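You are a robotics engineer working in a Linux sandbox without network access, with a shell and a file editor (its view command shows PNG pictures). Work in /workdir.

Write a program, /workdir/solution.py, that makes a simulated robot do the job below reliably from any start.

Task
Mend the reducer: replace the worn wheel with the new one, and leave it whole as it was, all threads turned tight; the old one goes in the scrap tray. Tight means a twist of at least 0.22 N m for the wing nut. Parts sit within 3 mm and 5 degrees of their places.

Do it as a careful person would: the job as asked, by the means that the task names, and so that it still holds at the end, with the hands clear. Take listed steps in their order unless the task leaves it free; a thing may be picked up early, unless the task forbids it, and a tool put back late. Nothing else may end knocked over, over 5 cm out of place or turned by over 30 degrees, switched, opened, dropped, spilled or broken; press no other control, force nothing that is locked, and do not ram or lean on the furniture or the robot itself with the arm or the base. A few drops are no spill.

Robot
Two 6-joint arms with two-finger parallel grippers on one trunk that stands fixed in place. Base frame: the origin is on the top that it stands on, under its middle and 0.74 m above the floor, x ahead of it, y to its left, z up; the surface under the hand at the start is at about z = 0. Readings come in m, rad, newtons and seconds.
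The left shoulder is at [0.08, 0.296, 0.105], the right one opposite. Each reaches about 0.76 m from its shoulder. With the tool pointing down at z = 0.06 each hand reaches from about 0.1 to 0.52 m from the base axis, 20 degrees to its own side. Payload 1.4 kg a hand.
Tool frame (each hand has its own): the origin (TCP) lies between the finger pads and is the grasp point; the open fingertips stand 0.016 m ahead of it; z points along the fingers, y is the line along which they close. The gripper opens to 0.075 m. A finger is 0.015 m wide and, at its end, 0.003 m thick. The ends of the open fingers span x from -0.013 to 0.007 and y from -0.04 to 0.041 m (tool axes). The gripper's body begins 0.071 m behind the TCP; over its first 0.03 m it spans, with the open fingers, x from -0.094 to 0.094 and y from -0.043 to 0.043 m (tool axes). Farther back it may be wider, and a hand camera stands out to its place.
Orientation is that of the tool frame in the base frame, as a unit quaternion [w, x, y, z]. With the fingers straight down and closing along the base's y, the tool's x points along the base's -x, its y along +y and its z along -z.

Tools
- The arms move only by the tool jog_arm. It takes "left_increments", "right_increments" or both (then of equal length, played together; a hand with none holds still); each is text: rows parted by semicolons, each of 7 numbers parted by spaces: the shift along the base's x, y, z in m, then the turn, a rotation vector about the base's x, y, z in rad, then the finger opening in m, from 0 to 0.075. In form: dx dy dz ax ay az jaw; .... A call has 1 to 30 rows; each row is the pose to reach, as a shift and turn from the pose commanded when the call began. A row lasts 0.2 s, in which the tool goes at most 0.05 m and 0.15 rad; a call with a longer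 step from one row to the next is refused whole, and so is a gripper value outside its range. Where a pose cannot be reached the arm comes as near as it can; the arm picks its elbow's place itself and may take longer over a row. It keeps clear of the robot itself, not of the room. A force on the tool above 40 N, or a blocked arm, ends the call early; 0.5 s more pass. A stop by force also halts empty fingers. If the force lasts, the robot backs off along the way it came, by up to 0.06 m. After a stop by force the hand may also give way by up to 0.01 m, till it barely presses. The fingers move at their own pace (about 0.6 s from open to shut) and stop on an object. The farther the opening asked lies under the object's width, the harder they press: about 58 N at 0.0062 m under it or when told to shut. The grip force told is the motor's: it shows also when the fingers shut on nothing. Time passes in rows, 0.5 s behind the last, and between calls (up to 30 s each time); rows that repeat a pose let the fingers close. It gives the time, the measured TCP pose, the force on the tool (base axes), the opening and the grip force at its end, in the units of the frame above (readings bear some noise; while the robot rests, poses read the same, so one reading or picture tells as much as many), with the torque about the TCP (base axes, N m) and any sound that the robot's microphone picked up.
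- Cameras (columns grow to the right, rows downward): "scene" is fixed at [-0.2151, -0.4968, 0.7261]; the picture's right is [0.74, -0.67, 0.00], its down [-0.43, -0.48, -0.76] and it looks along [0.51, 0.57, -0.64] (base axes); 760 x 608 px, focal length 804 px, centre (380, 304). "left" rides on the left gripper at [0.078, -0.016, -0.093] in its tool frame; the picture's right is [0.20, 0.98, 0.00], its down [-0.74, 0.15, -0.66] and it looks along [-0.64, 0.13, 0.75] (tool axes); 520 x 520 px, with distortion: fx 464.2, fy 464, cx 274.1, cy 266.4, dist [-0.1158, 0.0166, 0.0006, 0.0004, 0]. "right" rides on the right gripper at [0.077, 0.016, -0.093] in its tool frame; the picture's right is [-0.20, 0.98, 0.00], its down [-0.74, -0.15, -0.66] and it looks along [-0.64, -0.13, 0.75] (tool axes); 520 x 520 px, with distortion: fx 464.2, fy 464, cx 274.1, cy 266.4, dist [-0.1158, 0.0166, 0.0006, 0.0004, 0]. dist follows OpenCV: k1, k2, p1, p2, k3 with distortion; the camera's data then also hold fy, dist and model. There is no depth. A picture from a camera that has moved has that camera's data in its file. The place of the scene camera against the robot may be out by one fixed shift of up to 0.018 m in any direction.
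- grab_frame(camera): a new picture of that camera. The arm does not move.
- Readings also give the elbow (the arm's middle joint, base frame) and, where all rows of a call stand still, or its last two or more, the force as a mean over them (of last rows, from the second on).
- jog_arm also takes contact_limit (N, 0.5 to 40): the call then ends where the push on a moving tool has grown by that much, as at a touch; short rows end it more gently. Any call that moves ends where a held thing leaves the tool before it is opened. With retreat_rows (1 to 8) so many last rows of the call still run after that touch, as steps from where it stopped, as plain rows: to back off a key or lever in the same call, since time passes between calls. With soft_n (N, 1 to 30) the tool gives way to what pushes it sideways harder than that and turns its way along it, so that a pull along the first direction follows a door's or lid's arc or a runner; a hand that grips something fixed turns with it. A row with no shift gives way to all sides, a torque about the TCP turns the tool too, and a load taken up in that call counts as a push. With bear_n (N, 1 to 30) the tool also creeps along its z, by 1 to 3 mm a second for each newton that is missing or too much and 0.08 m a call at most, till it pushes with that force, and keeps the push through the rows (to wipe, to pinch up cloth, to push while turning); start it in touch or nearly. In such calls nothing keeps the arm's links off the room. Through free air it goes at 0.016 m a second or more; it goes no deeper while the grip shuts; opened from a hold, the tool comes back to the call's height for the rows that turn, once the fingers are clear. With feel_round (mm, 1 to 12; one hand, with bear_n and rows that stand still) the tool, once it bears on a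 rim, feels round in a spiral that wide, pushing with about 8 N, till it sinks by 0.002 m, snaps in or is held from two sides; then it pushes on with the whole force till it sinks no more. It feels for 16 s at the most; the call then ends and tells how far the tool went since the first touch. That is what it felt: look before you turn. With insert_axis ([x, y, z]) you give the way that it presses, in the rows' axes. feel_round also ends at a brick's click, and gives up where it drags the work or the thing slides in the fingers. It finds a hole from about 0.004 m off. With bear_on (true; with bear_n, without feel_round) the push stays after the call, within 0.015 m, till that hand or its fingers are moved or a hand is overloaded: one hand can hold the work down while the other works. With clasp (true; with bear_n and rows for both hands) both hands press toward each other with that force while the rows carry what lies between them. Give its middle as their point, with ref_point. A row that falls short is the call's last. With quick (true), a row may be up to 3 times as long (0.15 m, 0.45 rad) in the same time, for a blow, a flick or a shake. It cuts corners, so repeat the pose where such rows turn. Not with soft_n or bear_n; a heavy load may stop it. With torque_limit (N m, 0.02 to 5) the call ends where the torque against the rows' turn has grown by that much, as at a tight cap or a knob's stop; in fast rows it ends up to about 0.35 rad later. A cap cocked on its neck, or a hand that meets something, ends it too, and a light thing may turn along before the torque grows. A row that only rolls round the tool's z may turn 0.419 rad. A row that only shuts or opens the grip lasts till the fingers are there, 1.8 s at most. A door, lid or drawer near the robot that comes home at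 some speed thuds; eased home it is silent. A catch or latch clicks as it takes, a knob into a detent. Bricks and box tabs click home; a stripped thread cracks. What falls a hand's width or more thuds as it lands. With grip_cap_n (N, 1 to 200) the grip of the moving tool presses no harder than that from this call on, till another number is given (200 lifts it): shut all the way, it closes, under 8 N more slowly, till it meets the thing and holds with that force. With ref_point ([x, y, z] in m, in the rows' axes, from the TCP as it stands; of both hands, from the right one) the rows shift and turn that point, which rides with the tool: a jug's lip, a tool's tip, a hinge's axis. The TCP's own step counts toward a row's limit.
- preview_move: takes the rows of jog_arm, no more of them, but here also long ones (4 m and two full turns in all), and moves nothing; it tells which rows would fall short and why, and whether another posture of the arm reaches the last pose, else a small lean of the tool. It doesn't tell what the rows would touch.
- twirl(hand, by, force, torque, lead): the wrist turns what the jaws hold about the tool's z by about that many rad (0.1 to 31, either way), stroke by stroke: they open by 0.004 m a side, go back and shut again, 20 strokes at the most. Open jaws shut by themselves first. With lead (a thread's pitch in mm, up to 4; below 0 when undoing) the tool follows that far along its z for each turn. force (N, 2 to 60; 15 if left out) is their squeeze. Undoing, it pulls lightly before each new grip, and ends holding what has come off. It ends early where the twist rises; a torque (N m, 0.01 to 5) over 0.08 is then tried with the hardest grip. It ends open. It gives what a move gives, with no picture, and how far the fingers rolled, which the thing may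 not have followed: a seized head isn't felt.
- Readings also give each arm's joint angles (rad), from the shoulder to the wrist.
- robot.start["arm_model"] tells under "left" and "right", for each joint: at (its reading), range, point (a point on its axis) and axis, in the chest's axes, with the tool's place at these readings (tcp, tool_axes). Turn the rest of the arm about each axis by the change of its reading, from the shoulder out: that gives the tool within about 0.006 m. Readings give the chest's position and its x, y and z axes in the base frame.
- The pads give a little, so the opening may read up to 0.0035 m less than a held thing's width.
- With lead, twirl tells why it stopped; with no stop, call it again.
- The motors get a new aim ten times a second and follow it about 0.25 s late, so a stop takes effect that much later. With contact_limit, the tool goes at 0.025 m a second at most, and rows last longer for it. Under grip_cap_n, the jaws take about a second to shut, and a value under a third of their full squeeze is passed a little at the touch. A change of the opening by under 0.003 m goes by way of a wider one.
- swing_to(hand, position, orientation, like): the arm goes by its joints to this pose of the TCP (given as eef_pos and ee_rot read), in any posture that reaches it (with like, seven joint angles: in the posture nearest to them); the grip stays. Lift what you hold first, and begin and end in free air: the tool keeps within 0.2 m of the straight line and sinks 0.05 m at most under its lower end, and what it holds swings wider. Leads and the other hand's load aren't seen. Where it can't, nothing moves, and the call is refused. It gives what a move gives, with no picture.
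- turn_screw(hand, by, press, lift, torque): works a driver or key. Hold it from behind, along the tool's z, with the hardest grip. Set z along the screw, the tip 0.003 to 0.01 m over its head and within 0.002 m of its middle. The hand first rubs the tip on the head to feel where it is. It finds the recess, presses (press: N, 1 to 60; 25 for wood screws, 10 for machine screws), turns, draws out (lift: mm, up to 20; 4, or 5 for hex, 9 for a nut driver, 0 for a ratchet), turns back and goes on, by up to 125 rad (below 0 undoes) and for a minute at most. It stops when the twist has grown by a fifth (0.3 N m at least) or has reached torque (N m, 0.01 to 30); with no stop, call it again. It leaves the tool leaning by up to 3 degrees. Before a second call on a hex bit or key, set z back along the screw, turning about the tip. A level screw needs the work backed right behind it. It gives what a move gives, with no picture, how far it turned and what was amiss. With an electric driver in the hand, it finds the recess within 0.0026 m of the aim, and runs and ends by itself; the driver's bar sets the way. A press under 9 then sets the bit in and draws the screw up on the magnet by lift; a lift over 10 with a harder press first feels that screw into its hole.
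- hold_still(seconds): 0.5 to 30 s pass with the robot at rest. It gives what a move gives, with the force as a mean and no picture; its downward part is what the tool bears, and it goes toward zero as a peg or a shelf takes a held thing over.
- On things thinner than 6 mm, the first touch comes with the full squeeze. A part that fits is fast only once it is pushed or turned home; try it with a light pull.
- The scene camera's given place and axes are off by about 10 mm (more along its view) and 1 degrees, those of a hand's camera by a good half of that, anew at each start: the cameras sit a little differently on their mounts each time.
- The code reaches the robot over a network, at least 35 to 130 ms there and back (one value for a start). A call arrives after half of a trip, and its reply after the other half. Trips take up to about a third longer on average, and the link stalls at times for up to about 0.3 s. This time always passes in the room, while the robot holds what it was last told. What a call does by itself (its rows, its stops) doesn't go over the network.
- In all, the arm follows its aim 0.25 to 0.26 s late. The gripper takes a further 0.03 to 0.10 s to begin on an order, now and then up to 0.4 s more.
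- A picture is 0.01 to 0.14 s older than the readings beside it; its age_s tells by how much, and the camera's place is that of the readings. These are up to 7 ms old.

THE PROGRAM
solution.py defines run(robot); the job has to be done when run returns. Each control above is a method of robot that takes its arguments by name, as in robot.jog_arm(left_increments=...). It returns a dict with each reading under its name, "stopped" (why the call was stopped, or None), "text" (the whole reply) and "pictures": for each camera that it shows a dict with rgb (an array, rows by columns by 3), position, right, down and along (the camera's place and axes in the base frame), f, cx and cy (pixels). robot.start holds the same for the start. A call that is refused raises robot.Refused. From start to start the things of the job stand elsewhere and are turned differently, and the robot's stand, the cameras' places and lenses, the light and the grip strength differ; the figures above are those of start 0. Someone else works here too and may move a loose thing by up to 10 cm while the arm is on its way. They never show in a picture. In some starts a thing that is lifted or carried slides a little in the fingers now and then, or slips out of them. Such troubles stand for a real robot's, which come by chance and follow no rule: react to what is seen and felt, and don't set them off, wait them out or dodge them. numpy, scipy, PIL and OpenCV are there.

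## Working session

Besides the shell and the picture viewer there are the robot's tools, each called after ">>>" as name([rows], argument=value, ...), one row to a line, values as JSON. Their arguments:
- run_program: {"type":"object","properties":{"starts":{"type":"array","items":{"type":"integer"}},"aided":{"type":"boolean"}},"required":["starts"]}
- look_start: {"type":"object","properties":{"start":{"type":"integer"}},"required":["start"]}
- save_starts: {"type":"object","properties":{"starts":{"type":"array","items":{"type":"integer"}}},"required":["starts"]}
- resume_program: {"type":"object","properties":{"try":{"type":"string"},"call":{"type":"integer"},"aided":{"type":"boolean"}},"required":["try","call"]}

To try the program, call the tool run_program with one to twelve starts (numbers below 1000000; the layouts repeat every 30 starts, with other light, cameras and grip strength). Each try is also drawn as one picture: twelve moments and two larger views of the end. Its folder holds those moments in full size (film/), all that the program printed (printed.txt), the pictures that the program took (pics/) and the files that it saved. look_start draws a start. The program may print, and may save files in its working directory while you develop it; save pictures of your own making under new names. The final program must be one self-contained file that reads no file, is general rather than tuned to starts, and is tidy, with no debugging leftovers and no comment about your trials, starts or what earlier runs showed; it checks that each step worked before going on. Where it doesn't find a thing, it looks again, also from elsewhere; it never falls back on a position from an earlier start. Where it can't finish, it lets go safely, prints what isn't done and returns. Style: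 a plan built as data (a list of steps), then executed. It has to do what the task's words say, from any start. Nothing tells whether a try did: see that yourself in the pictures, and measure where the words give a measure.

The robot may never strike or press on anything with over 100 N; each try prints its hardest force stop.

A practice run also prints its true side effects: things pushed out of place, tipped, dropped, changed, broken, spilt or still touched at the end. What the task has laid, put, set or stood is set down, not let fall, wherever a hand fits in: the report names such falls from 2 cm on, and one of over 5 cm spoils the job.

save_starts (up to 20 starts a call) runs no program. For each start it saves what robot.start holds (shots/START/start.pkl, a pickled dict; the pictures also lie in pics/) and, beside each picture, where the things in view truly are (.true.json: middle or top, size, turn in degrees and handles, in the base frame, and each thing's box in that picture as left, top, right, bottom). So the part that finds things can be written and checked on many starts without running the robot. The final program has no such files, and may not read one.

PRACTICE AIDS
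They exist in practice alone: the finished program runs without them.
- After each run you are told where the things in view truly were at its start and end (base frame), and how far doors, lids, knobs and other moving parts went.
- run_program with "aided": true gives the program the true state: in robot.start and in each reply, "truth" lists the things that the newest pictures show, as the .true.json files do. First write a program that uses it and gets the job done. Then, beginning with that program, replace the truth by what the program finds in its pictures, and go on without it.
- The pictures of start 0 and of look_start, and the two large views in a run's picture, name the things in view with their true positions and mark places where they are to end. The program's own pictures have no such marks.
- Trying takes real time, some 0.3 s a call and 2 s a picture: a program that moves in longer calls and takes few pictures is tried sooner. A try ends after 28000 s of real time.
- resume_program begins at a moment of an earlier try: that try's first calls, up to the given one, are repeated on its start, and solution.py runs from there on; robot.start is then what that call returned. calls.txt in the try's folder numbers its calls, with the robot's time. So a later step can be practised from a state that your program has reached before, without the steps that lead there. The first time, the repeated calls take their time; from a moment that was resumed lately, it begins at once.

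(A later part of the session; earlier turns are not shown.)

```bash
cd /workdir; cat src/h_job.py
```

```text
# ---------------------------------------------------------------- handling the parts

ROCKING = DEG * np.array([1.2, -1.2, 2.5, -2.5, 4.5, -4.5])
TIGHT = 0.55            # N m as read, of which the wrist's own friction makes about 0.1
WINDUP = 2.0            # N m per radian at most, once a nut bears on the cover

Leg = namedtuple("Leg", "cost grip goal carrier")


class Fitter(Bench):
    """Takes, carries, fits and screws the parts.  `gripped` is the width of what the fingers hold.
    While that is a nut, `wrist` is the hand's yaw, which ranges over a half turn from `stroke`.
    `key` is the side of the shaft that bore the key, and `shaft_turn` how far it has been knocked round.
    `home` is where the reducer stood, if it had to be moved."""

    gripped = stroke = wrist = key = shaft_turn = home = None

    # choosing grips and ways

    def strain(self, arm, part, T, carrier):
        """For each of YAWS, how awkward it is for an arm to hold a part that stands at T."""
        strain, postures = np.full(len(YAWS), np.inf), {}
        mounted = carrier is self.reducer
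        if mounted and arm is not self.main:
            return strain
        heights = self.table.heights([self.bulk, *self.besides(part)], 6)
        for k, yaw in enumerate(YAWS):
            grip = part.grip_pose(T, yaw)
            q, points = arm.joints_for(grip), apply(grip, hand_points(part.opening + 8))
            if q is None or abs(q[5]) > arm.chain.range[5, 1] - 0.15:
                continue
            if arm.joints_for(raised(grip, part.peg + 3 - T[2, 3] if mounted else 32)) is None:
                continue
            squeeze = 0 if mounted else max(0, 6 - self.clearance(points, heights))
            if squeeze < 14:
                strain[k], postures[k] = q[5] ** 2 + 0.4 * squeeze + 5 * part.failures(yaw), q
        order = sorted(postures, key=lambda k: postures[k][5])
        if order and arm is self.arm:
            order = order[len(order) // 2:] + order[len(order) // 2::-1]
            for row in arm.barred([postures[k] for k in order], part.opening + 8):
                strain[order[row]] = np.inf
        return strain + 2 * (np.isinf(np.roll(strain, 1)) | np.isinf(np.roll(strain, -1)))

    def easiest(self, part, start, goals, carrier, before, after):
        """The easiest leg from a pose to one of the goals, given the strains at both ends."""
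        def along(strain, T):
            return strain[np.round((yaw_of(T) + part.grips) / YAWS[1]).astype(int) % len(YAWS)]
        costs = np.array([along(before, start) + along(after, goal) for goal in goals])
        goal, grip = np.unravel_index(np.argmin(costs), costs.shape)
        return Leg(costs[goal, grip], part.grips[grip], goals[goal], carrier)

    def free_places(self, part, arms):
        """Places near the reducer; for a light part farther out, clear of the ways that the heavy ones take."""
        places, hub, cover = self.table.places, self.reducer.at[:3, 3], self.cover
        light = part.weight < 1
        liking = -0.1 * np.abs(norm(places - hub) - (270 if light else 0))
        if light:
            parked = next(self.free_places(cover, [self.main]), cover.at) if cover.carrier else cover.at
            ways = np.vstack([np.linspace(hub, end[:3, 3], 10) for end in (self.tray.at, self.new.at, parked)])
            liking += 0.3 * np.minimum(norm(places[..., None, :] - ways).min(-1), 135)
        return self.table.free_places(part.radius, self.besides(part), arms, liking)

    def next_leg(self, part, goals, carrier):
        """How the arm in use brings a part to one of the goals, or else to a place on the table
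        from which it can be brought there.  Without goals, any free place will do."""
        arm = self.arm
        here = self.strain(arm, part, part.at, part.carrier)
        ends = {other: self.strain(other, part, goals[0], carrier) for other in self.arms} if goals else {arm: None}
        if goals and (leg := self.easiest(part, part.at, goals, carrier, here, ends[arm])).cost < np.inf:
            return leg
        for other in sorted(ends, key=lambda other: other is not arm):
            if np.isinf(here).all() or goals and np.isinf(ends[other]).all():
                continue
            least, best = np.inf, None
            for rank, place in enumerate(self.free_places(part, {arm, other})):
                down, up = (self.strain(one, part, place, None) if goals or one is arm else None for one in (arm, other))
                for yaw in YAWS:
                    leg = self.easiest(part, part.at, [turned(place, yaw)], None, here, down)
                    onward = self.easiest(part, leg.goal, goals, carrier, up, ends[other]).cost if goals else 0
                    if leg.cost + onward + 0.5 * rank < least:
                        least, best = leg.cost + onward + 0.5 * rank, leg
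                if least < here.min() + 2:
                    break
            if best:
                return best
        return None

    def first_clear(self, part, holds):
        """Of some (cost, tool pose, width) for holding a part, the cheapest that the hand can get to,
        if need be with less of a margin to the slope."""
        arm, heights = self.arm, self.table.heights(self.besides(part), 4) + 0.1
        maps = [heights, heights - np.minimum(self.table.slope, 40)]
        for heights, (_, T, width) in itertools.product(maps, sorted(holds, key=lambda hold: hold[0])):
            jaw, poses = min(width + 16, 75), [raised(T, 25), T @ pose([0, 0, -25]), T]
            points = hand_points(jaw)
            points = points[(np.abs(points[:, 1]) > jaw / 2) | (points[:, 2] < -55)]
            if min(self.clearance(apply(P, points), heights) for P in poses) > (3 if part.fallen else -1):
                inward = pose(np.r_[-15 * heading(arm.bearing(T)), 0])
                path = [arm.joints_for(P) for P in poses + [inward @ P for P in poses]]
                if all(q is not None for q in path) and not arm.barred(path, jaw):
                    return T, width
        raise Trouble(f"the hand has no room for the {part.name}")

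    def awkwardness(self, T):
        """A cost for how far the wrist is rolled, and the tool leans, in pose T."""
        return 0.1 * wrap(yaw_of(T) - self.arm.bearing(T)) ** 2 + 0.5 * (np.pi - lean_of(T)) ** 2

    # taking

    def check_mounted(self, part):
        if not self.inspect(part):
            raise Trouble(f"the {part.name} is not to be seen in the reducer")

    def grasp(self, part, grip):
        """Shut the fingers on a part, with the hand at yaw `grip` against it."""
        def target(above):
            return raised(part.grip_pose(part.at, yaw_of(part.at) + grip), above)
        arm, mounted = self.arm, part.carrier is self.reducer
        part.failed.append(yaw_of(target(0)))
        self.travel(target(max(part.peg - part.at[2, 3] - 10, 25) if mounted else 25),
                    part.opening + (0 if mounted else 8), within=2)
        for above in (12, 0):
            shot = self.arm.snap()
            if mounted:
                self.align(shot)
            elif not self.follow(shot, part):
                raise Trouble(f"the {part.name} is not where it was")
            arm.go(target(above), pace=8, within=1.2 if above else 0.7)
        self.shut(part, part.width)

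    def shut(self, part, width):
        self.arm.go(width - 6.5, free=False)
        if abs(self.arm.width - width) > 2.5:
            raise Trouble(f"the fingers missed the {part.name}")
        self.gripped = width
        part.failed.clear()

    def check_hold(self, shot):
        """Measure how the held part sits in the fingers; it may have slid down or tipped."""
        def merit(fit):
            return fit.score - 0.04 * abs((inv(pads) @ fit.at @ inv(part.at) @ pads)[0, 3])
        arm, part = self.arm, self.held
        axes, pads = arm.at[:3, :3], arm.at @ pose([0, 0, PADS])
        guesses = [pads @ pose([0, 0, slid], rot([0, tipped * DEG, 0])) @ inv(pads) @ part.at
                   for slid in (-3, 0, 3, 6, 9) for tipped in range(-20, 21, 5)]
        snug = refined([(shot, ())], part.shape, part.at, (0.7, 0.7, 0.7, 0.5, 0.7, 1.5), axes)
        loose = max((refined([(shot, ())], part.shape, T, (1.2, 1, 2, 1.5, 4, 3), axes, (6, 4, 3, 3, 2, 2))
                     for T in likely_poses(shot, part.shape, guesses, (), 24, 5)), key=merit)
        fit = loose if merit(loose) > merit(snug) + 0.06 else snug
        if fit.score < 0.4 and not part.fallen or abs(arm.width - self.gripped) > 2.5:
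            raise Trouble(f"the {part.name} has slipped")
        if not part.fallen:
            part.put(fit.at, arm)

    def carrying(self, T):
        """The tool's pose that brings the held part to T."""
        return T @ inv(self.held.local)

    def feed(self, T, slack, floor=-np.inf):
        """Slide the held part along its peg to T, rocking it if it catches.
        Tells whether it came within `slack` of there, or of the height `floor` that stops it."""
        def arrived():
            return abs(self.held.at[2, 3] - max(T[2, 3], floor)) < slack
        self.arm.go(self.carrying(T), pace=4, free=False)
        for start, end in zip(np.r_[0, ROCKING], ROCKING):
            if arrived():
                break
            turns = np.linspace(start, end, int(abs(end - start) / (0.5 * DEG)) + 2)[1:]
            self.arm.go(*[self.carrying(turned(T, turn)) for turn in turns], free=False)
        return arrived()

    def draw_off(self):
        """Lift the held part straight off its peg."""
        part = self.held
        base = upright(*(self.reducer.at @ part.seat)[:2, 3], 0, yaw_of(part.at))
        first = min(part.at[2, 3] + 8, part.peg + 3)
        for z in np.linspace(first, part.peg + 3, int((part.peg + 3 - first) / 12) + 2):
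            if not self.feed(raised(base, z), 5):
                raise Trouble(f"the {part.name} does not come off")

    def take(self, part, grip):
        arm, mounted = self.arm, part.carrier is self.reducer
        self.grasp(part, grip)
        hand = inv(self.reducer.at) @ arm.at
        self.put(part, part.at, arm)
        part.local[1, 3], arm.load = 0, part.weight * UP
        if mounted:
            self.draw_off()
        else:
            arm.go(raised(arm.at, 12), pace=5, free=False)
        shot = self.arm.snap()
        self.check_hold(shot)
        if mounted and part is self.worn and self.key is None:
            self.key = yaw_of(hand @ part.local) + keyway_turn(shot, part.at)
            self.new.seat = turned(self.new.seat, self.key)

    # putting

    def release(self, part):
        """Ease the pressure, open the fingers and lift them clear of a part."""
        self.arm.load = np.zeros(3)
        self.arm.go(min(self.gripped + 16, 75) if part.fallen else part.opening, free=False)
        self.arm.go(self.arm.leaning(raised(self.arm.at, 55 if part.fallen else 28)), pace=8)

    def let_go(self, carrier):
        part = self.held
        self.put(part, part.at if part.fallen else level(part.at), carrier)
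        self.release(part)

    def set_down(self, goal, carrier):
        """Stand the held part on the table or in the tray."""
        arm, part = self.arm, self.held
        if carrier:
            if not self.see(carrier):
                raise Trouble(f"the {carrier.name} is not where it was")
            goal = pose(carrier.at[:3, 3] + 4 * UP, goal[:3, :3])
        self.travel(self.carrying(raised(goal, 12)), within=2.5)
        self.check_hold(self.arm.snap())
        for depth in (3, 6, 9, 12):
            arm.go(arm.leaning(self.carrying(raised(goal, -depth))), pace=4, free=False)
            if part.at[2, 3] > goal[2, 3] - depth + 2.3:
                break
        if abs(part.at[2, 3] - goal[2, 3]) > 8:
            raise Trouble(f"the {part.name} finds no footing")
        self.let_go(carrier)
        if not (part.fallen or self.follow(self.arm.snap(), part) or self.see(part)):
            raise Trouble(f"the {part.name} does not stand where it was put")

    def slide_on(self, goal):
        """Thread the held part on its peg and lower it as far as it goes."""
        def target(z, shift=(0, 0)):
            onto_key = self.shaft_turn if part is self.new and z > 37 else 0
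            return self.reducer.at @ upright(*part.seat[:2, 3] + shift, z, yaw + onto_key)
        arm, part, yaw = self.arm, self.held, yaw_of(inv(self.reducer.at) @ goal)
        self.travel(self.carrying(target(part.peg + 16)))
        for shift in ((0, 0), (0.9, 0.5), (-0.9, 0.5), (0, -1)):
            for within in (1.0, 0.5):
                shot = self.arm.snap()
                self.check_hold(shot)
                if lean_of(pose(R=DOWN) @ part.local) > 7 * DEG:
                    raise Trouble(f"the {part.name} has tipped in the fingers")
                self.align(shot)
                arm.go(self.carrying(target(part.peg + 3, shift)), within=within)
            heights = np.linspace(part.peg - 5, part.rest - 4, int((part.peg - part.rest - 2) / 7) + 2)
            if (all(self.feed(target(z), 4.2) for z in heights[:-1])
                    and self.feed(target(heights[-1]), 1.5, part.rest)):
                self.let_go(self.reducer)
                shot = self.arm.snap()
                self.align(shot)
                if not self.on_peg(shot, part):
                    self.check_mounted(part)
                return
            self.draw_off()
        raise Trouble(f"the {part.name} does not go on")

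    def lay_down(self):
        """Put the held part on a free place, as nearly upright as the hand can turn it."""
        part, holds = self.held, []
        for rank, place in enumerate(self.free_places(part, [self.arm])):
            for yaw, pitch in itertools.product(YAWS[::2], range(-45, 46, 5)):
                T = pose(place[:3, 3], (hand_pose(0, 0, 0, yaw, pitch * DEG) @ part.local)[:3, :3])
                tool = self.carrying(raised(T, -apply(T, part.hull)[:, 2].min()))
                steady = any(low <= lean_of(T) / DEG <= high for low, high in part.steady)
                cost = 1.5 * lean_of(T) + (0 if steady else 3) + self.awkwardness(tool) + 0.03 * rank
                holds.append((cost, tool, self.gripped))
        self.set_down(self.first_clear(part, holds)[0] @ part.local, None)

    def stand_up(self, part):
        """Take a fallen part as it lies, and put it down more nearly upright."""
        arm, holds = self.arm, []
        for span in part.spans:
            for yaw, pitch in itertools.product(YAWS, DEG * np.array(span.pitches)):
                T = part.at @ hand_pose(0, 0, span.height, yaw, pitch) @ pose([0, 0, -PADS])
                if lean_of(T) > 130 * DEG:
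                    cost = abs(pitch) - 0.6 * min(abs(pitch), 0.7) + self.awkwardness(T) + part.failures(yaw_of(T))
                    holds.append((cost, T, span.width))
        T, width = self.first_clear(part, holds)
        part.failed.append(yaw_of(T))
        self.travel(T @ pose([0, 0, -25]), min(width + 16, 75), within=2)
        grip, shot = inv(part.at) @ T, arm.snap()
        fit = self.match(shot, part, [part.at], [2] * 6, 30, part.all_round)
        if fit.score > GLIMPSED:
            part.put(fit.at)
        for back in (12, 0):
            arm.go(part.at @ grip @ pose([0, 0, -back]), pace=8, within=1.5)
        self.shut(part, width)
        self.put(part, arm.at @ inv(grip), arm)
        arm.load = part.weight * UP
        arm.go(arm.leaning(raised(arm.at, 25)), pace=5, free=False)
        self.lay_down()

    def move(self, part, goals, carrier):
        """Make one leg of a part's way to one of the goals."""
        leg = self.next_leg(part, goals, carrier)
        other = next(arm for arm in self.arms if arm is not self.arm)
        if not leg and other.distance(part.at) < REACH + 30 and part.carrier is not self.reducer:
            self.use(other)
            leg = self.see(part) and self.next_leg(part, goals, carrier)
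        if not leg:
            raise Trouble(f"no arm can move the {part.name}")
        if not leg.carrier and not self.vacant(leg.goal, part.radius):
            raise Trouble(f"the place for the {part.name} is taken")
        self.take(part, leg.grip)
        if leg.carrier is self.reducer:
            self.slide_on(leg.goal)
        else:
            self.set_down(leg.goal, leg.carrier)

    def bring(self, part, arrived, carrier=None, places=()):
        """Move a part, leg by leg, till it has arrived: at one of these places in a carrier, else on the table."""
        for _ in range(8):
            self.locate(part, carrier and self.arm_for(carrier.at, self.main))
            if part.fallen and not arrived():
                self.stand_up(part)
            elif not arrived():
                self.move(part, [carrier.at @ place for place in places], carrier)
            if arrived():
                return
        raise Trouble(f"the {part.name} does not get to its place")

    # screwing

    def stroke_for(self, nut):
        """The hand's least yaw in the easiest half turn that it can give a nut; None if it has no room."""
        strain = self.strain(self.main, nut, self.reducer.at @ nut.seat, self.reducer)
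        totals = sum(np.roll(strain, -k) for k in range(len(YAWS) // 2 + 1))
        return YAWS[np.argmin(totals)] if np.isfinite(totals).any() else None

    def grip_nut(self, nut):
        self.check_mounted(nut)
        self.stroke = self.stroke_for(nut)
        if self.stroke is None:
            raise Trouble(f"the hand has no room to turn the {nut.name}")
        self.wrist = self.stroke + (yaw_of(nut.at) - self.stroke) % np.pi
        self.grasp(nut, self.wrist - yaw_of(nut.at))

    def spin(self, nut, angle, press=0.0):
        """Turn a gripped nut counterclockwise by `angle`, with a new grip after each half turn."""
        def arc(turn, rise=0.0, sink=0.0):
            shares = np.linspace(0, 1, int(abs(turn) / 0.4) + 2)[1:]
            poses = [nut.grip_pose(raised(nut.at, s * rise - sink), self.wrist + s * turn) for s in shares]
            self.wrist += turn
            return poses

        def room():
            return np.clip(angle, self.stroke - self.wrist, self.stroke + np.pi - self.wrist)
        while abs(angle) > 0.02:
            regrip = [nut.opening, *arc(-np.sign(angle) * np.pi), nut.width - 6.5] if abs(room()) < 0.01 else []
            turn = room()
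            rise = np.clip(nut.local[2, 3] + LEAD * turn / (2 * np.pi), nut.seat[2, 3], nut.rest) - nut.local[2, 3]
            self.arm.go(*regrip, *arc(turn, rise, press), quick=True, free=False)
            nut.put(turned(raised(nut.at, rise), turn), self.reducer)
            angle -= turn
            if abs(self.arm.width - nut.width) > 3:
                raise Trouble(f"the fingers lost the {nut.name}")

    # sliding the reducer

    def roomier_place(self):
        """The nearest clear place for the reducer at which both nuts are farther from the arm's foot."""
        def nearest_nut(shift):
            return min(self.main.distance(pose(shift) @ nut.at) for nut in self.nuts)
        room = self.table.room(self.table.heights([trunk(), self.tray, self.new], 0) == 0)
        corners = apply(self.reducer.at, np.vstack(self.reducer.shape.bodies))
        shifts = [shift for shift in box(range(-90, 91, 5), range(-90, 91, 5), [0])
                  if nearest_nut(shift) > max(148, nearest_nut(0 * UP) + 8)]
        return self.reducer.at[:3, 3] + min(
            shifts, key=lambda shift: norm(shift) - 2 * min(25, room[self.table.cells(corners + shift)].min()))

    def slide_reducer(self, place, slack):
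        """Slide the closed reducer to within `slack` of a place, by the boss of its cover
        and bearing a part of its weight."""
        arm, reducer, cover = self.main, self.reducer, self.cover
        for _ in range(4):
            self.check_mounted(cover)
            way = place - reducer.at[:3, 3]
            if norm(way) < slack:
                return
            strain = sum(self.strain(arm, cover, pose(share * way) @ cover.at, reducer) for share in (0, 1))
            self.grasp(cover, self.easiest(cover, cover.at, [cover.at], reducer, strain, strain).grip)
            grip, stood, aim, moved, going = arm.at, reducer.at, np.zeros(3), np.zeros(3), True
            arm.load = 12 * UP + 14 * unit(way)
            while going and moved @ unit(way) < norm(way) + 2.5 and norm(aim - moved) < 30:
                left = way + 4 * unit(way) - moved
                aim += unit(left) * min(norm(left), 10)
                going = arm.go(pose(aim) @ grip, pace=3, free=False)
                moved = gap(arm.at, grip)[:3] * [1, 1, 0]
                reducer.put(pose(moved - 3 * unit(way)) @ stood)
            arm.load = np.zeros(3)
            arm.go(reducer.at @ inv(stood) @ grip, pace=8, free=False)
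            self.release(cover)
            if not going:
                cover.failed.append(yaw_of(grip))
        raise Trouble("the reducer does not slide")

    # the steps

    def make_room(self):
        """If the hand would meet its own arm in turning a nut, slide the reducer outward."""
        for _ in range(3):
            self.check_mounted(self.cover)
            if all(self.stroke_for(nut) is not None for nut in self.nuts):
                return
            self.home = self.reducer.at[:3, 3] if self.home is None else self.home
            self.slide_reducer(self.roomier_place(), 4)

    def slide_back(self):
        if self.home is not None:
            self.slide_reducer(self.home, 12)

    def lay_aside(self, part):
        self.bring(part, lambda: not part.carrier and not part.fallen)

    def unscrew(self, nut):
        if nut.carrier is self.reducer:
            self.grip_nut(nut)
            turns = (nut.rest - nut.local[2, 3]) / LEAD + 0.6
            for _ in range(2):
                self.spin(nut, np.pi * turns)
                self.align(self.arm.snap())
            self.release(nut)
        self.lay_aside(nut)

    def scrap(self, part):
        def in_tray():
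            inside = np.all(np.abs(apply(inv(self.tray.at) @ part.at, part.hull)) < (63, 78, 75))
            return inside and (part.carrier is self.tray or part.fallen)
        self.locate(self.tray)
        self.bring(part, in_tray, self.tray, [upright(0, 0, 4, yaw) for yaw in YAWS])

    def fit(self, part):
        places = [turned(part.seat, turn) for turn in (YAWS if part in self.nuts else [0])]
        self.bring(part, lambda: self.seated(part), self.reducer, places)

    def fit_wheel(self, part):
        """Look whether the key on the shaft is still where it was, and fit a wheel."""
        self.use(self.main)
        facing = wrap(yaw_of(self.reducer.at @ part.seat) + np.pi - self.main.bearing(self.reducer.at))
        shot = self.view(raised(self.reducer.at, 50), np.clip(facing, -1.4, 1.4), 85)
        turn = key_turn(shot, self.reducer.at @ part.seat) if abs(facing) < 2 and self.sight(shot) else 0
        self.shaft_turn = turn if abs(turn) > ROCKING.max() else 0
        self.fit(part)

    def screw_tight(self, nut):
        """Run a nut down till it is nearly home, then turn on by small steps till it is tight."""
        self.grip_nut(nut)
        for _ in range(6):
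            turns = (nut.local[2, 3] - nut.seat[2, 3]) / LEAD - 0.6
            if turns < 0.4:
                break
            self.spin(nut, -2 * np.pi * min(turns, 2), 1.5 * (nut.local[2, 3] > nut.rest - 1))
            counted, shot = nut.local, self.arm.snap()
            self.align(shot)
            if not self.on_peg(shot, nut) or nut.local[2, 3] < counted[2, 3] + 1:
                nut.local = counted
        else:
            raise Trouble(f"the {nut.name} does not take the thread")
        most = 0
        for _ in range(70):
            self.spin(nut, -max((TIGHT - most) / WINDUP, 0.08))
            most = max(most, self.arm.twist)
            if most >= TIGHT:
                break
        self.release(nut)
        self.check_mounted(nut)
        if most < TIGHT or nut.local[2, 3] > nut.seat[2, 3] + 1.5:
            raise Trouble(f"the {nut.name} is not tight")

    def recover(self):
        """After a mishap: put down what is still held, and get the hand clear."""
        arm, part = self.arm, self.held
        if part:
            peg = self.reducer.at @ part.seat
            threaded = norm(part.at[:2, 3] - peg[:2, 3]) < 5 and part.at[2, 3] < part.peg - 2
            if abs(arm.width - self.gripped) > 4:
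                part.fallen = bool(part.spans)
                over_peg = norm(part.at[:2, 3] - peg[:2, 3]) < 15
                self.put(part, level(part.at), self.reducer if over_peg and not part.fallen else None)
            elif threaded:
                for z in np.arange(part.at[2, 3] - 4, part.rest - 8, -6):
                    if not self.feed(upright(*peg[:2, 3], z, yaw_of(part.at)), 4.2, part.rest):
                        break
                self.let_go(self.reducer)
            else:
                self.lay_down()
        if arm:
            arm.load = np.zeros(3)
            arm.go(min(max(arm.jaw, arm.width + 8), 75), free=False)
            self.travel(hand_pose(*arm.at[:2, 3], max(arm.at[2, 3], 115), yaw_of(arm.at)))

    def give_up(self):
        self.recover()
        if self.arm:
            self.withdraw()
```

```bash
cd /workdir; cat src/i_run.py src/e_arm.py
```

```text
# ---------------------------------------------------------------- the job

def make_plan(fitter):
    """The steps: what each is called, what does it, and to what."""
    first, second = fitter.nuts
    return [
        ("find the reducer", fitter.find_reducer),
        ("map the table", fitter.map_table),
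        ("find the new wheel", fitter.locate, fitter.new),
        ("find the scrap tray", fitter.locate, fitter.tray),
        ("make room to turn the wing nuts", fitter.make_room),
        ("take off the first wing nut", fitter.unscrew, first),
        ("take off the second wing nut", fitter.unscrew, second),
        ("take off the cover", fitter.lay_aside, fitter.cover),
        ("take off the spacer", fitter.lay_aside, fitter.spacer),
        ("put the worn wheel in the scrap tray", fitter.scrap, fitter.worn),
        ("fit the new wheel", fitter.fit_wheel, fitter.new),
        ("fit the spacer", fitter.fit, fitter.spacer),
        ("fit the cover", fitter.fit, fitter.cover),
        ("put on the first wing nut", fitter.fit, first),
        ("tighten the first wing nut", fitter.screw_tight, first),
        ("put on the second wing nut", fitter.fit, second),
        ("tighten the second wing nut", fitter.screw_tight, second),
        ("leave the reducer where it stood", fitter.slide_back),
        ("take the hand away", fitter.withdraw),
    ]


def attempt(fitter, name, action, *things):
    """Do a step, and after a mishap try it again; tells whether it got done."""
    for mishaps in range(7):
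        try:
            if mishaps:
                fitter.recover()
            action(*things)
            return True
        except (Trouble, fitter.robot.Refused) as trouble:
            print(f"{name}: {trouble}")
    return False


def run(robot):
    fitter = Fitter(robot)
    plan = make_plan(fitter)
    for index, step in enumerate(plan):
        if not attempt(fitter, *step):
            attempt(fitter, "let go", fitter.give_up)
            print("Not done: " + "; ".join(name for name, *_ in plan[index:]))
            return
    print("The reducer is mended.")
METRES = np.array([1e-3, 1e-3, 1e-3, 1, 1, 1, 1e-3])
STIFFNESS = 1e3 * np.array([120, 120, 120, 15, 15, 10])         # N mm per radian
FRICTION = 1e-3 * np.array([5.5, 10, 10, 6.5, 7, 6.5])          # how far each joint trails its aim
PLAY = DEG * np.array([0.15, 0.04, 0.02, 0.04, 0.03, 0.04])     # how far each link trails its motor
PLAY_SPREAD = DEG * np.array([0.12, 0.07, 0.07, 0.1, 0.1, 0.1])
ERROR_SPREAD = np.r_[DEG * np.array([1, 0.7, 1, 3, 3, 4]), 16, 16, 5, DEG * np.array([0.6, 1.2, 4]), PLAY_SPREAD]
SLIDE = [6, 7, 11]      # the errors that look the same as a shift and a turn of the reducer


def hand_pose(x, y, z, yaw, pitch=0.0):
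    """The tool pointing down, its camera looking along `yaw`; `pitch` lifts the camera's side."""
    return pose([x, y, z], rz(yaw) @ DOWN @ rot([0, pitch, 0]))


class Arm:
    """One arm.  It learns from pictures where its tool truly is (`at`).  `errors` holds the
    offsets of its joints, a shift and turn of the whole arm about `pivot`, and the joints' play."""

    def __init__(self, robot, side):
        self.robot, self.side = robot, side
        self.chain = Chain(robot.start, side)
        self.foot = self.chain.points[0, :2]
        self.pivot, self.calibrated = upright(*self.foot), False
        self.errors, self.doubt = np.zeros(18), np.diag(ERROR_SPREAD ** 2)
        self.q = self.chain.at
        self.note(robot.start)
        self.mount = inv(self.read) @ Shot(robot.start["pictures"][side]).camera
        self.aim, self.jaw = self.read, min(self.width, 75)
        self.droop, self.learning, self.load = np.zeros(6), 0.6, np.zeros(3)
        self.free = self.aim_known = True

    def note(self, reply):
        """Take in the readings of a reply."""
        def reading(name):
            return np.array(reply[f"{self.side}_{name}"], float)
        self.read = pose(1000 * reading("eef_pos"), Rotation.from_quat(np.roll(reading("ee_rot"), -1)).as_matrix())
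        self.width, self.twist = 1000 * float(reading("grip_width")), reading("moment")[2]
        told = reading("joint angles")[JOINTS]
        q = self.chain.solve(self.read, told)
        q = told if q is None else q
        moved, self.q = q - self.q, q
        kept = np.r_[np.ones(12), 0.95 * np.exp(-np.abs(moved) / 0.015)]
        self.errors = kept * self.errors - np.r_[np.zeros(12), (1 - kept[12:]) * PLAY * np.tanh(moved / 0.004)]
        drift = np.r_[np.full(6, (0.03 * DEG) ** 2 * norm(moved[:5])), np.zeros(6)]
        self.doubt = self.doubt * np.outer(kept, kept) + np.diag(np.r_[drift, (1 - kept[12:] ** 2) * PLAY_SPREAD ** 2])

    def frame(self, errors):
        return nudged(self.pivot, errors[6:12]) @ inv(self.pivot)

    def tool(self, errors):
        return self.frame(errors) @ self.chain.forward(self.q + errors[:6] + errors[12:])[0]

    @property
    def at(self):
        return self.tool(self.errors)

    def distance(self, T):
        return norm(T[:2, 3] - self.foot)

    def bearing(self, T):
        return angle_of(T[:2, 3] - self.foot)

    def joints_for(self, T):
        """The readings at which the tool is truly at T, or None if it is out of reach."""
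        first, last, bearing = self.chain.axes[0, 2], self.chain.axes[5, 2], self.bearing(T)
        guess = [first * bearing, 0.2, 1.7, 1.2, 1.57, last * wrap(yaw_of(T) - bearing)]
        q = self.chain.solve(inv(self.frame(self.errors)) @ T, guess)
        if q is None:
            return None
        q = q - self.errors[:6] - self.errors[12:]
        return q if np.all((q > self.chain.range[:, 0] + 0.03) & (q < self.chain.range[:, 1] - 0.03)) else None

    def leaning(self, T):
        """Pose T, leaning outward as far as it takes to bring it within reach."""
        axis = np.r_[heading(self.bearing(T) - np.pi / 2), 0]
        leans = (nudged(T, np.r_[0, 0, 0, lean * axis]) for lean in np.arange(0, 0.6, 0.03))
        return next((L for L in leans if self.joints_for(L) is not None), T)

    def rows(self, aims):
        """The argument of jog_arm for a list of commanded poses, each with its opening."""
        rows, turn = [], np.zeros(3)
        for aim, jaw in aims:
            step = gap(aim, self.aim)
            turn = min(step[3:], step[3:] - 2 * np.pi * unit(step[3:]), key=lambda way: norm(way - turn))
            rows.append(" ".join(f"{value:.6f}" for value in np.r_[step[:3], turn, jaw] * METRES))
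        return {f"{self.side}_increments": "; ".join(rows)}

    def barred(self, path, jaw):
        """The indices of those joint waypoints at which the arm, coming from above, would meet the robot."""
        first = self.frame(self.errors) @ self.chain.forward(path[0] + self.errors[:6])[0]
        above = self.joints_for(self.leaning(hand_pose(*first[:2, 3], 130, yaw_of(first))))
        approach = [] if above is None else [(self.q + above) / 2, above]
        reply = self.robot.preview_move(**self.rows([(self.chain.forward(q)[0], jaw) for q in approach + path]))
        short = re.search(r"fall short: rows? ([\d, ]+)", reply["text"])
        rows = [int(row) - 1 - len(approach) for row in re.findall(r"\d+", short.group(1))] if short else []
        return [row for row in rows if row >= 0]

    def send(self, aims, **options):
        """Play commanded poses; tells whether the robot took all of them."""
        reply = self.robot.jog_arm(**self.rows(aims), **options)
        self.note(reply)
        self.aim, self.jaw = aims[-1]
        whole = not reply["stopped"] and "out of reach" not in reply["text"]
        if not whole:
            self.aim, self.aim_known = self.chain.forward(self.q + self.sag(self.q))[0], False
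        if reply["stopped"]:
            raise Trouble(f"the {self.side} arm was stopped: {reply['stopped']}")
        return whole

    def sag(self, q):
        """How far each joint hangs behind its aim under the arm's weight and the force that it exerts."""
        tool, points, axes = self.chain.forward(q)
        return self.droop + np.cross(axes, tool[:3, 3] - points) @ self.load / STIFFNESS

    def drive(self, path, pace=35.0, free=True, quick=False):
        """Follow joint waypoints at `pace` mm a row, aiming past each by what friction holds back.
        A plain number is a new opening; at the path's start it also eases the arm's pressure.
        free: the hand touches nothing."""
        start = self.chain.solve(self.aim, self.q)
        aim, jaw, before, q, aims = self.q if start is None else start, self.jaw, self.q, self.q, []
        wind = np.clip(aim - q - self.sag(q), -FRICTION, FRICTION)
        excess = (aim - q - self.sag(q) - wind) * (free and self.free)
        for goal in path:
            if np.isscalar(goal):
                if not aims:
                    aim, wind = q + self.sag(q), np.zeros(6)
                aims += [(self.chain.forward(aim)[0], opening) for opening in (jaw, goal)]
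                jaw = goal
                continue
            wind += (FRICTION * np.sign(goal - q) - wind) * (1 - np.exp(-np.abs(goal - q) / 0.004))
            excess *= np.exp(-np.abs(goal - q) / 0.03)
            end = np.clip(goal + self.sag(goal) + wind + excess, *(self.chain.range + [0.013, -0.013]).T)
            way = [self.chain.forward(between)[0] for between in np.linspace(aim, end, 5)]
            steps = np.array([gap(b, a) for a, b in zip(way, way[1:])])
            count = 4 * max(norm(steps[:, :3]).max() / pace, norm(steps[:, 3:]).max() / (0.42 if quick else 0.14))
            aims += [(self.chain.forward(between)[0], jaw) for between in np.linspace(aim, end, int(count) + 2)[1:]]
            aim, before, q = end, q, goal
        self.free = False
        whole = all([self.send(aims[k:k + 30], quick=quick) for k in range(0, len(aims), 30)])
        if whole and free:
            self.learn(aim, self.q - before)
        return whole

    def learn(self, aim, moved):
        """After a move through free air, correct the droop; or the aim, if the robot had changed it."""
        surprise = (1 - np.exp(-(moved / 0.01) ** 2)) * (aim - self.q - FRICTION * np.sign(moved) - self.sag(self.q))
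        if self.aim_known:
            self.droop = self.droop + self.learning * surprise
            self.learning = max(0.2, self.learning * (0.65 + 0.35 * np.exp(-(moved[1:3] / 0.01) ** 2).mean()))
        else:
            self.aim, self.learning = self.chain.forward(aim - surprise)[0], 0.6
        self.free = self.aim_known = True

    def go(self, *poses, within=None, **options):
        """Take the tool through these true poses; tells whether the robot took all of them.
        With `within`, correct it till it is that near the last."""
        path, droop = [T if np.isscalar(T) else self.joints_for(T) for T in poses], self.droop
        if any(q is None for q in path):
            raise Trouble(f"the {self.side} arm cannot reach a pose")
        whole = self.drive(path, **options)
        if within:
            for attempt in range(8):
                if not within * (1 + 0.1 * attempt) < self.miss(poses[-1]) < (within + 4 if attempt > 1 else np.inf):
                    break
                self.go(poses[-1])
            if self.miss(poses[-1]) > within + 2:
                self.droop, self.learning = droop, 0.7
                raise Trouble(f"the {self.side} hand does not get to its place")
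        return whole

    def miss(self, T):
        error = gap(T, self.at)
        return max(norm(error[:2]), 0.6 * abs(error[2]), 50 * norm(error[3:]))

    def snap(self):
        """A picture from the hand's camera, with the fingers marked."""
        shot = Shot(self.robot.grab_frame(camera=self.side)["pictures"][self.side])
        shot.camera = self.at @ self.mount
        for body in finger_shape(self.width).bodies:
            shot.cover(apply(inv(self.mount), body), 3)
        shot.clear[465:] = 0
        return shot

    def find_mount(self):
        """Measure where the camera sits on the hand, from the fingers at three openings."""
        views, told = [], self.mount
        for jaw in (30, 55, 75):
            self.go(jaw)
            shot, shape = self.snap(), finger_shape(self.width)
            shot.clear[:465] = 1
            views.append((shot, shape))
        guesses = [raised(inv(told), depth) for depth in np.arange(-16, 17, 2.0)]
        fits = []
        for _, k, shift in slide(shot, [traced(shot, shape, T)[1:] for T in guesses], 64)[:3]:
            seen = nudged(guesses[k], np.r_[shift * guesses[k][2, 3] / shot.K[0, 0], 0, 0, 0, 0])
            fits.append(Fit(lambda x: [(*view, inv(nudged(told, x)), ()) for view in views],
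                            [5, 5, 5] + [0.3 * DEG] * 3, (12, 8, 5, 3, 2, 2), gap(inv(seen), told)))
        best = max(fits, key=lambda fit: fit.score)
        if best.score > 0.6:
            self.mount = nudged(told, best.x)
        return best.score > 0.6

    def sight(self, shot, shape, T, others, slip=0.3, search=0):
        """Correct the arm's errors by a picture of a shape that stands at T, give or take `slip`.
        search: how many pixels off it may show.  Tells whether it was seen."""
        def seen(errors):
            return inv(self.tool(errors) @ self.mount) @ T

        def sights(x):
            return [(shot, shape, expected @ nudged(np.eye(4), root @ x) @ inv(centre), others)]
        centre, doubt = pose([0, 0, 55]), self.doubt.copy()
        doubt[SLIDE, SLIDE] += np.square([slip, slip, slip / 80])
        expected = seen(self.errors) @ centre
        J = np.transpose([gap(inv(expected) @ seen(self.errors + 1e-5 * e) @ centre, np.eye(4)) / 1e-5
                          for e in np.eye(18)])
        floor = np.diag(np.r_[0.08, 0.08, 0.15, np.full(3, 0.08 * DEG)] ** 2)
        root = np.linalg.cholesky(4 * J @ doubt @ J.T + 9 * floor)
        if search:
            guesses = [raised(seen(self.errors), depth) @ upright(0, 0, 0, turn * DEG)
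                       for turn in range(-15, 16, 3) for depth in (-14, 0, 14)]
            starts = [gap(inv(expected) @ swung(shot, guesses[k], centre[:3, 3], shift) @ centre, np.eye(4))
                      for _, k, shift in slide(shot, [traced(shot, shape, G, others)[1:] for G in guesses], search)[:3]]
            fit = max((Fit(sights, np.ones(6), (12, 8, 6, 4, 3, 2, 2), np.linalg.solve(root, start))
                       for start in starts), key=lambda fit: fit.score)
        else:
            fit = Fit(sights, np.ones(6))
        if fit.score < 0.6 or fit.count < (60 if search else 12):
            return False
        noise = root @ np.linalg.inv(fit.information / 2 + 1e-3 * np.eye(6)) @ root.T + floor
        gain = doubt @ J.T @ np.linalg.inv(J @ doubt @ J.T + noise)
        measured, prior = expected @ nudged(np.eye(4), root @ fit.x), self.errors
        for _ in range(4):
            left = gap(inv(seen(self.errors) @ centre) @ measured, np.eye(4))
            self.errors = prior + gain @ (left + J @ (self.errors - prior))
        doubt = (np.eye(18) - gain @ J) @ doubt
        self.doubt, shot.camera = (doubt + doubt.T) / 2, self.at @ self.mount
        return True

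    def shed_slide(self):
        """Drop the errors that a move of the reducer explains; gives that move."""
        before = self.frame(self.errors)
        self.errors[SLIDE] = 0
        return self.frame(self.errors) @ inv(before)
```

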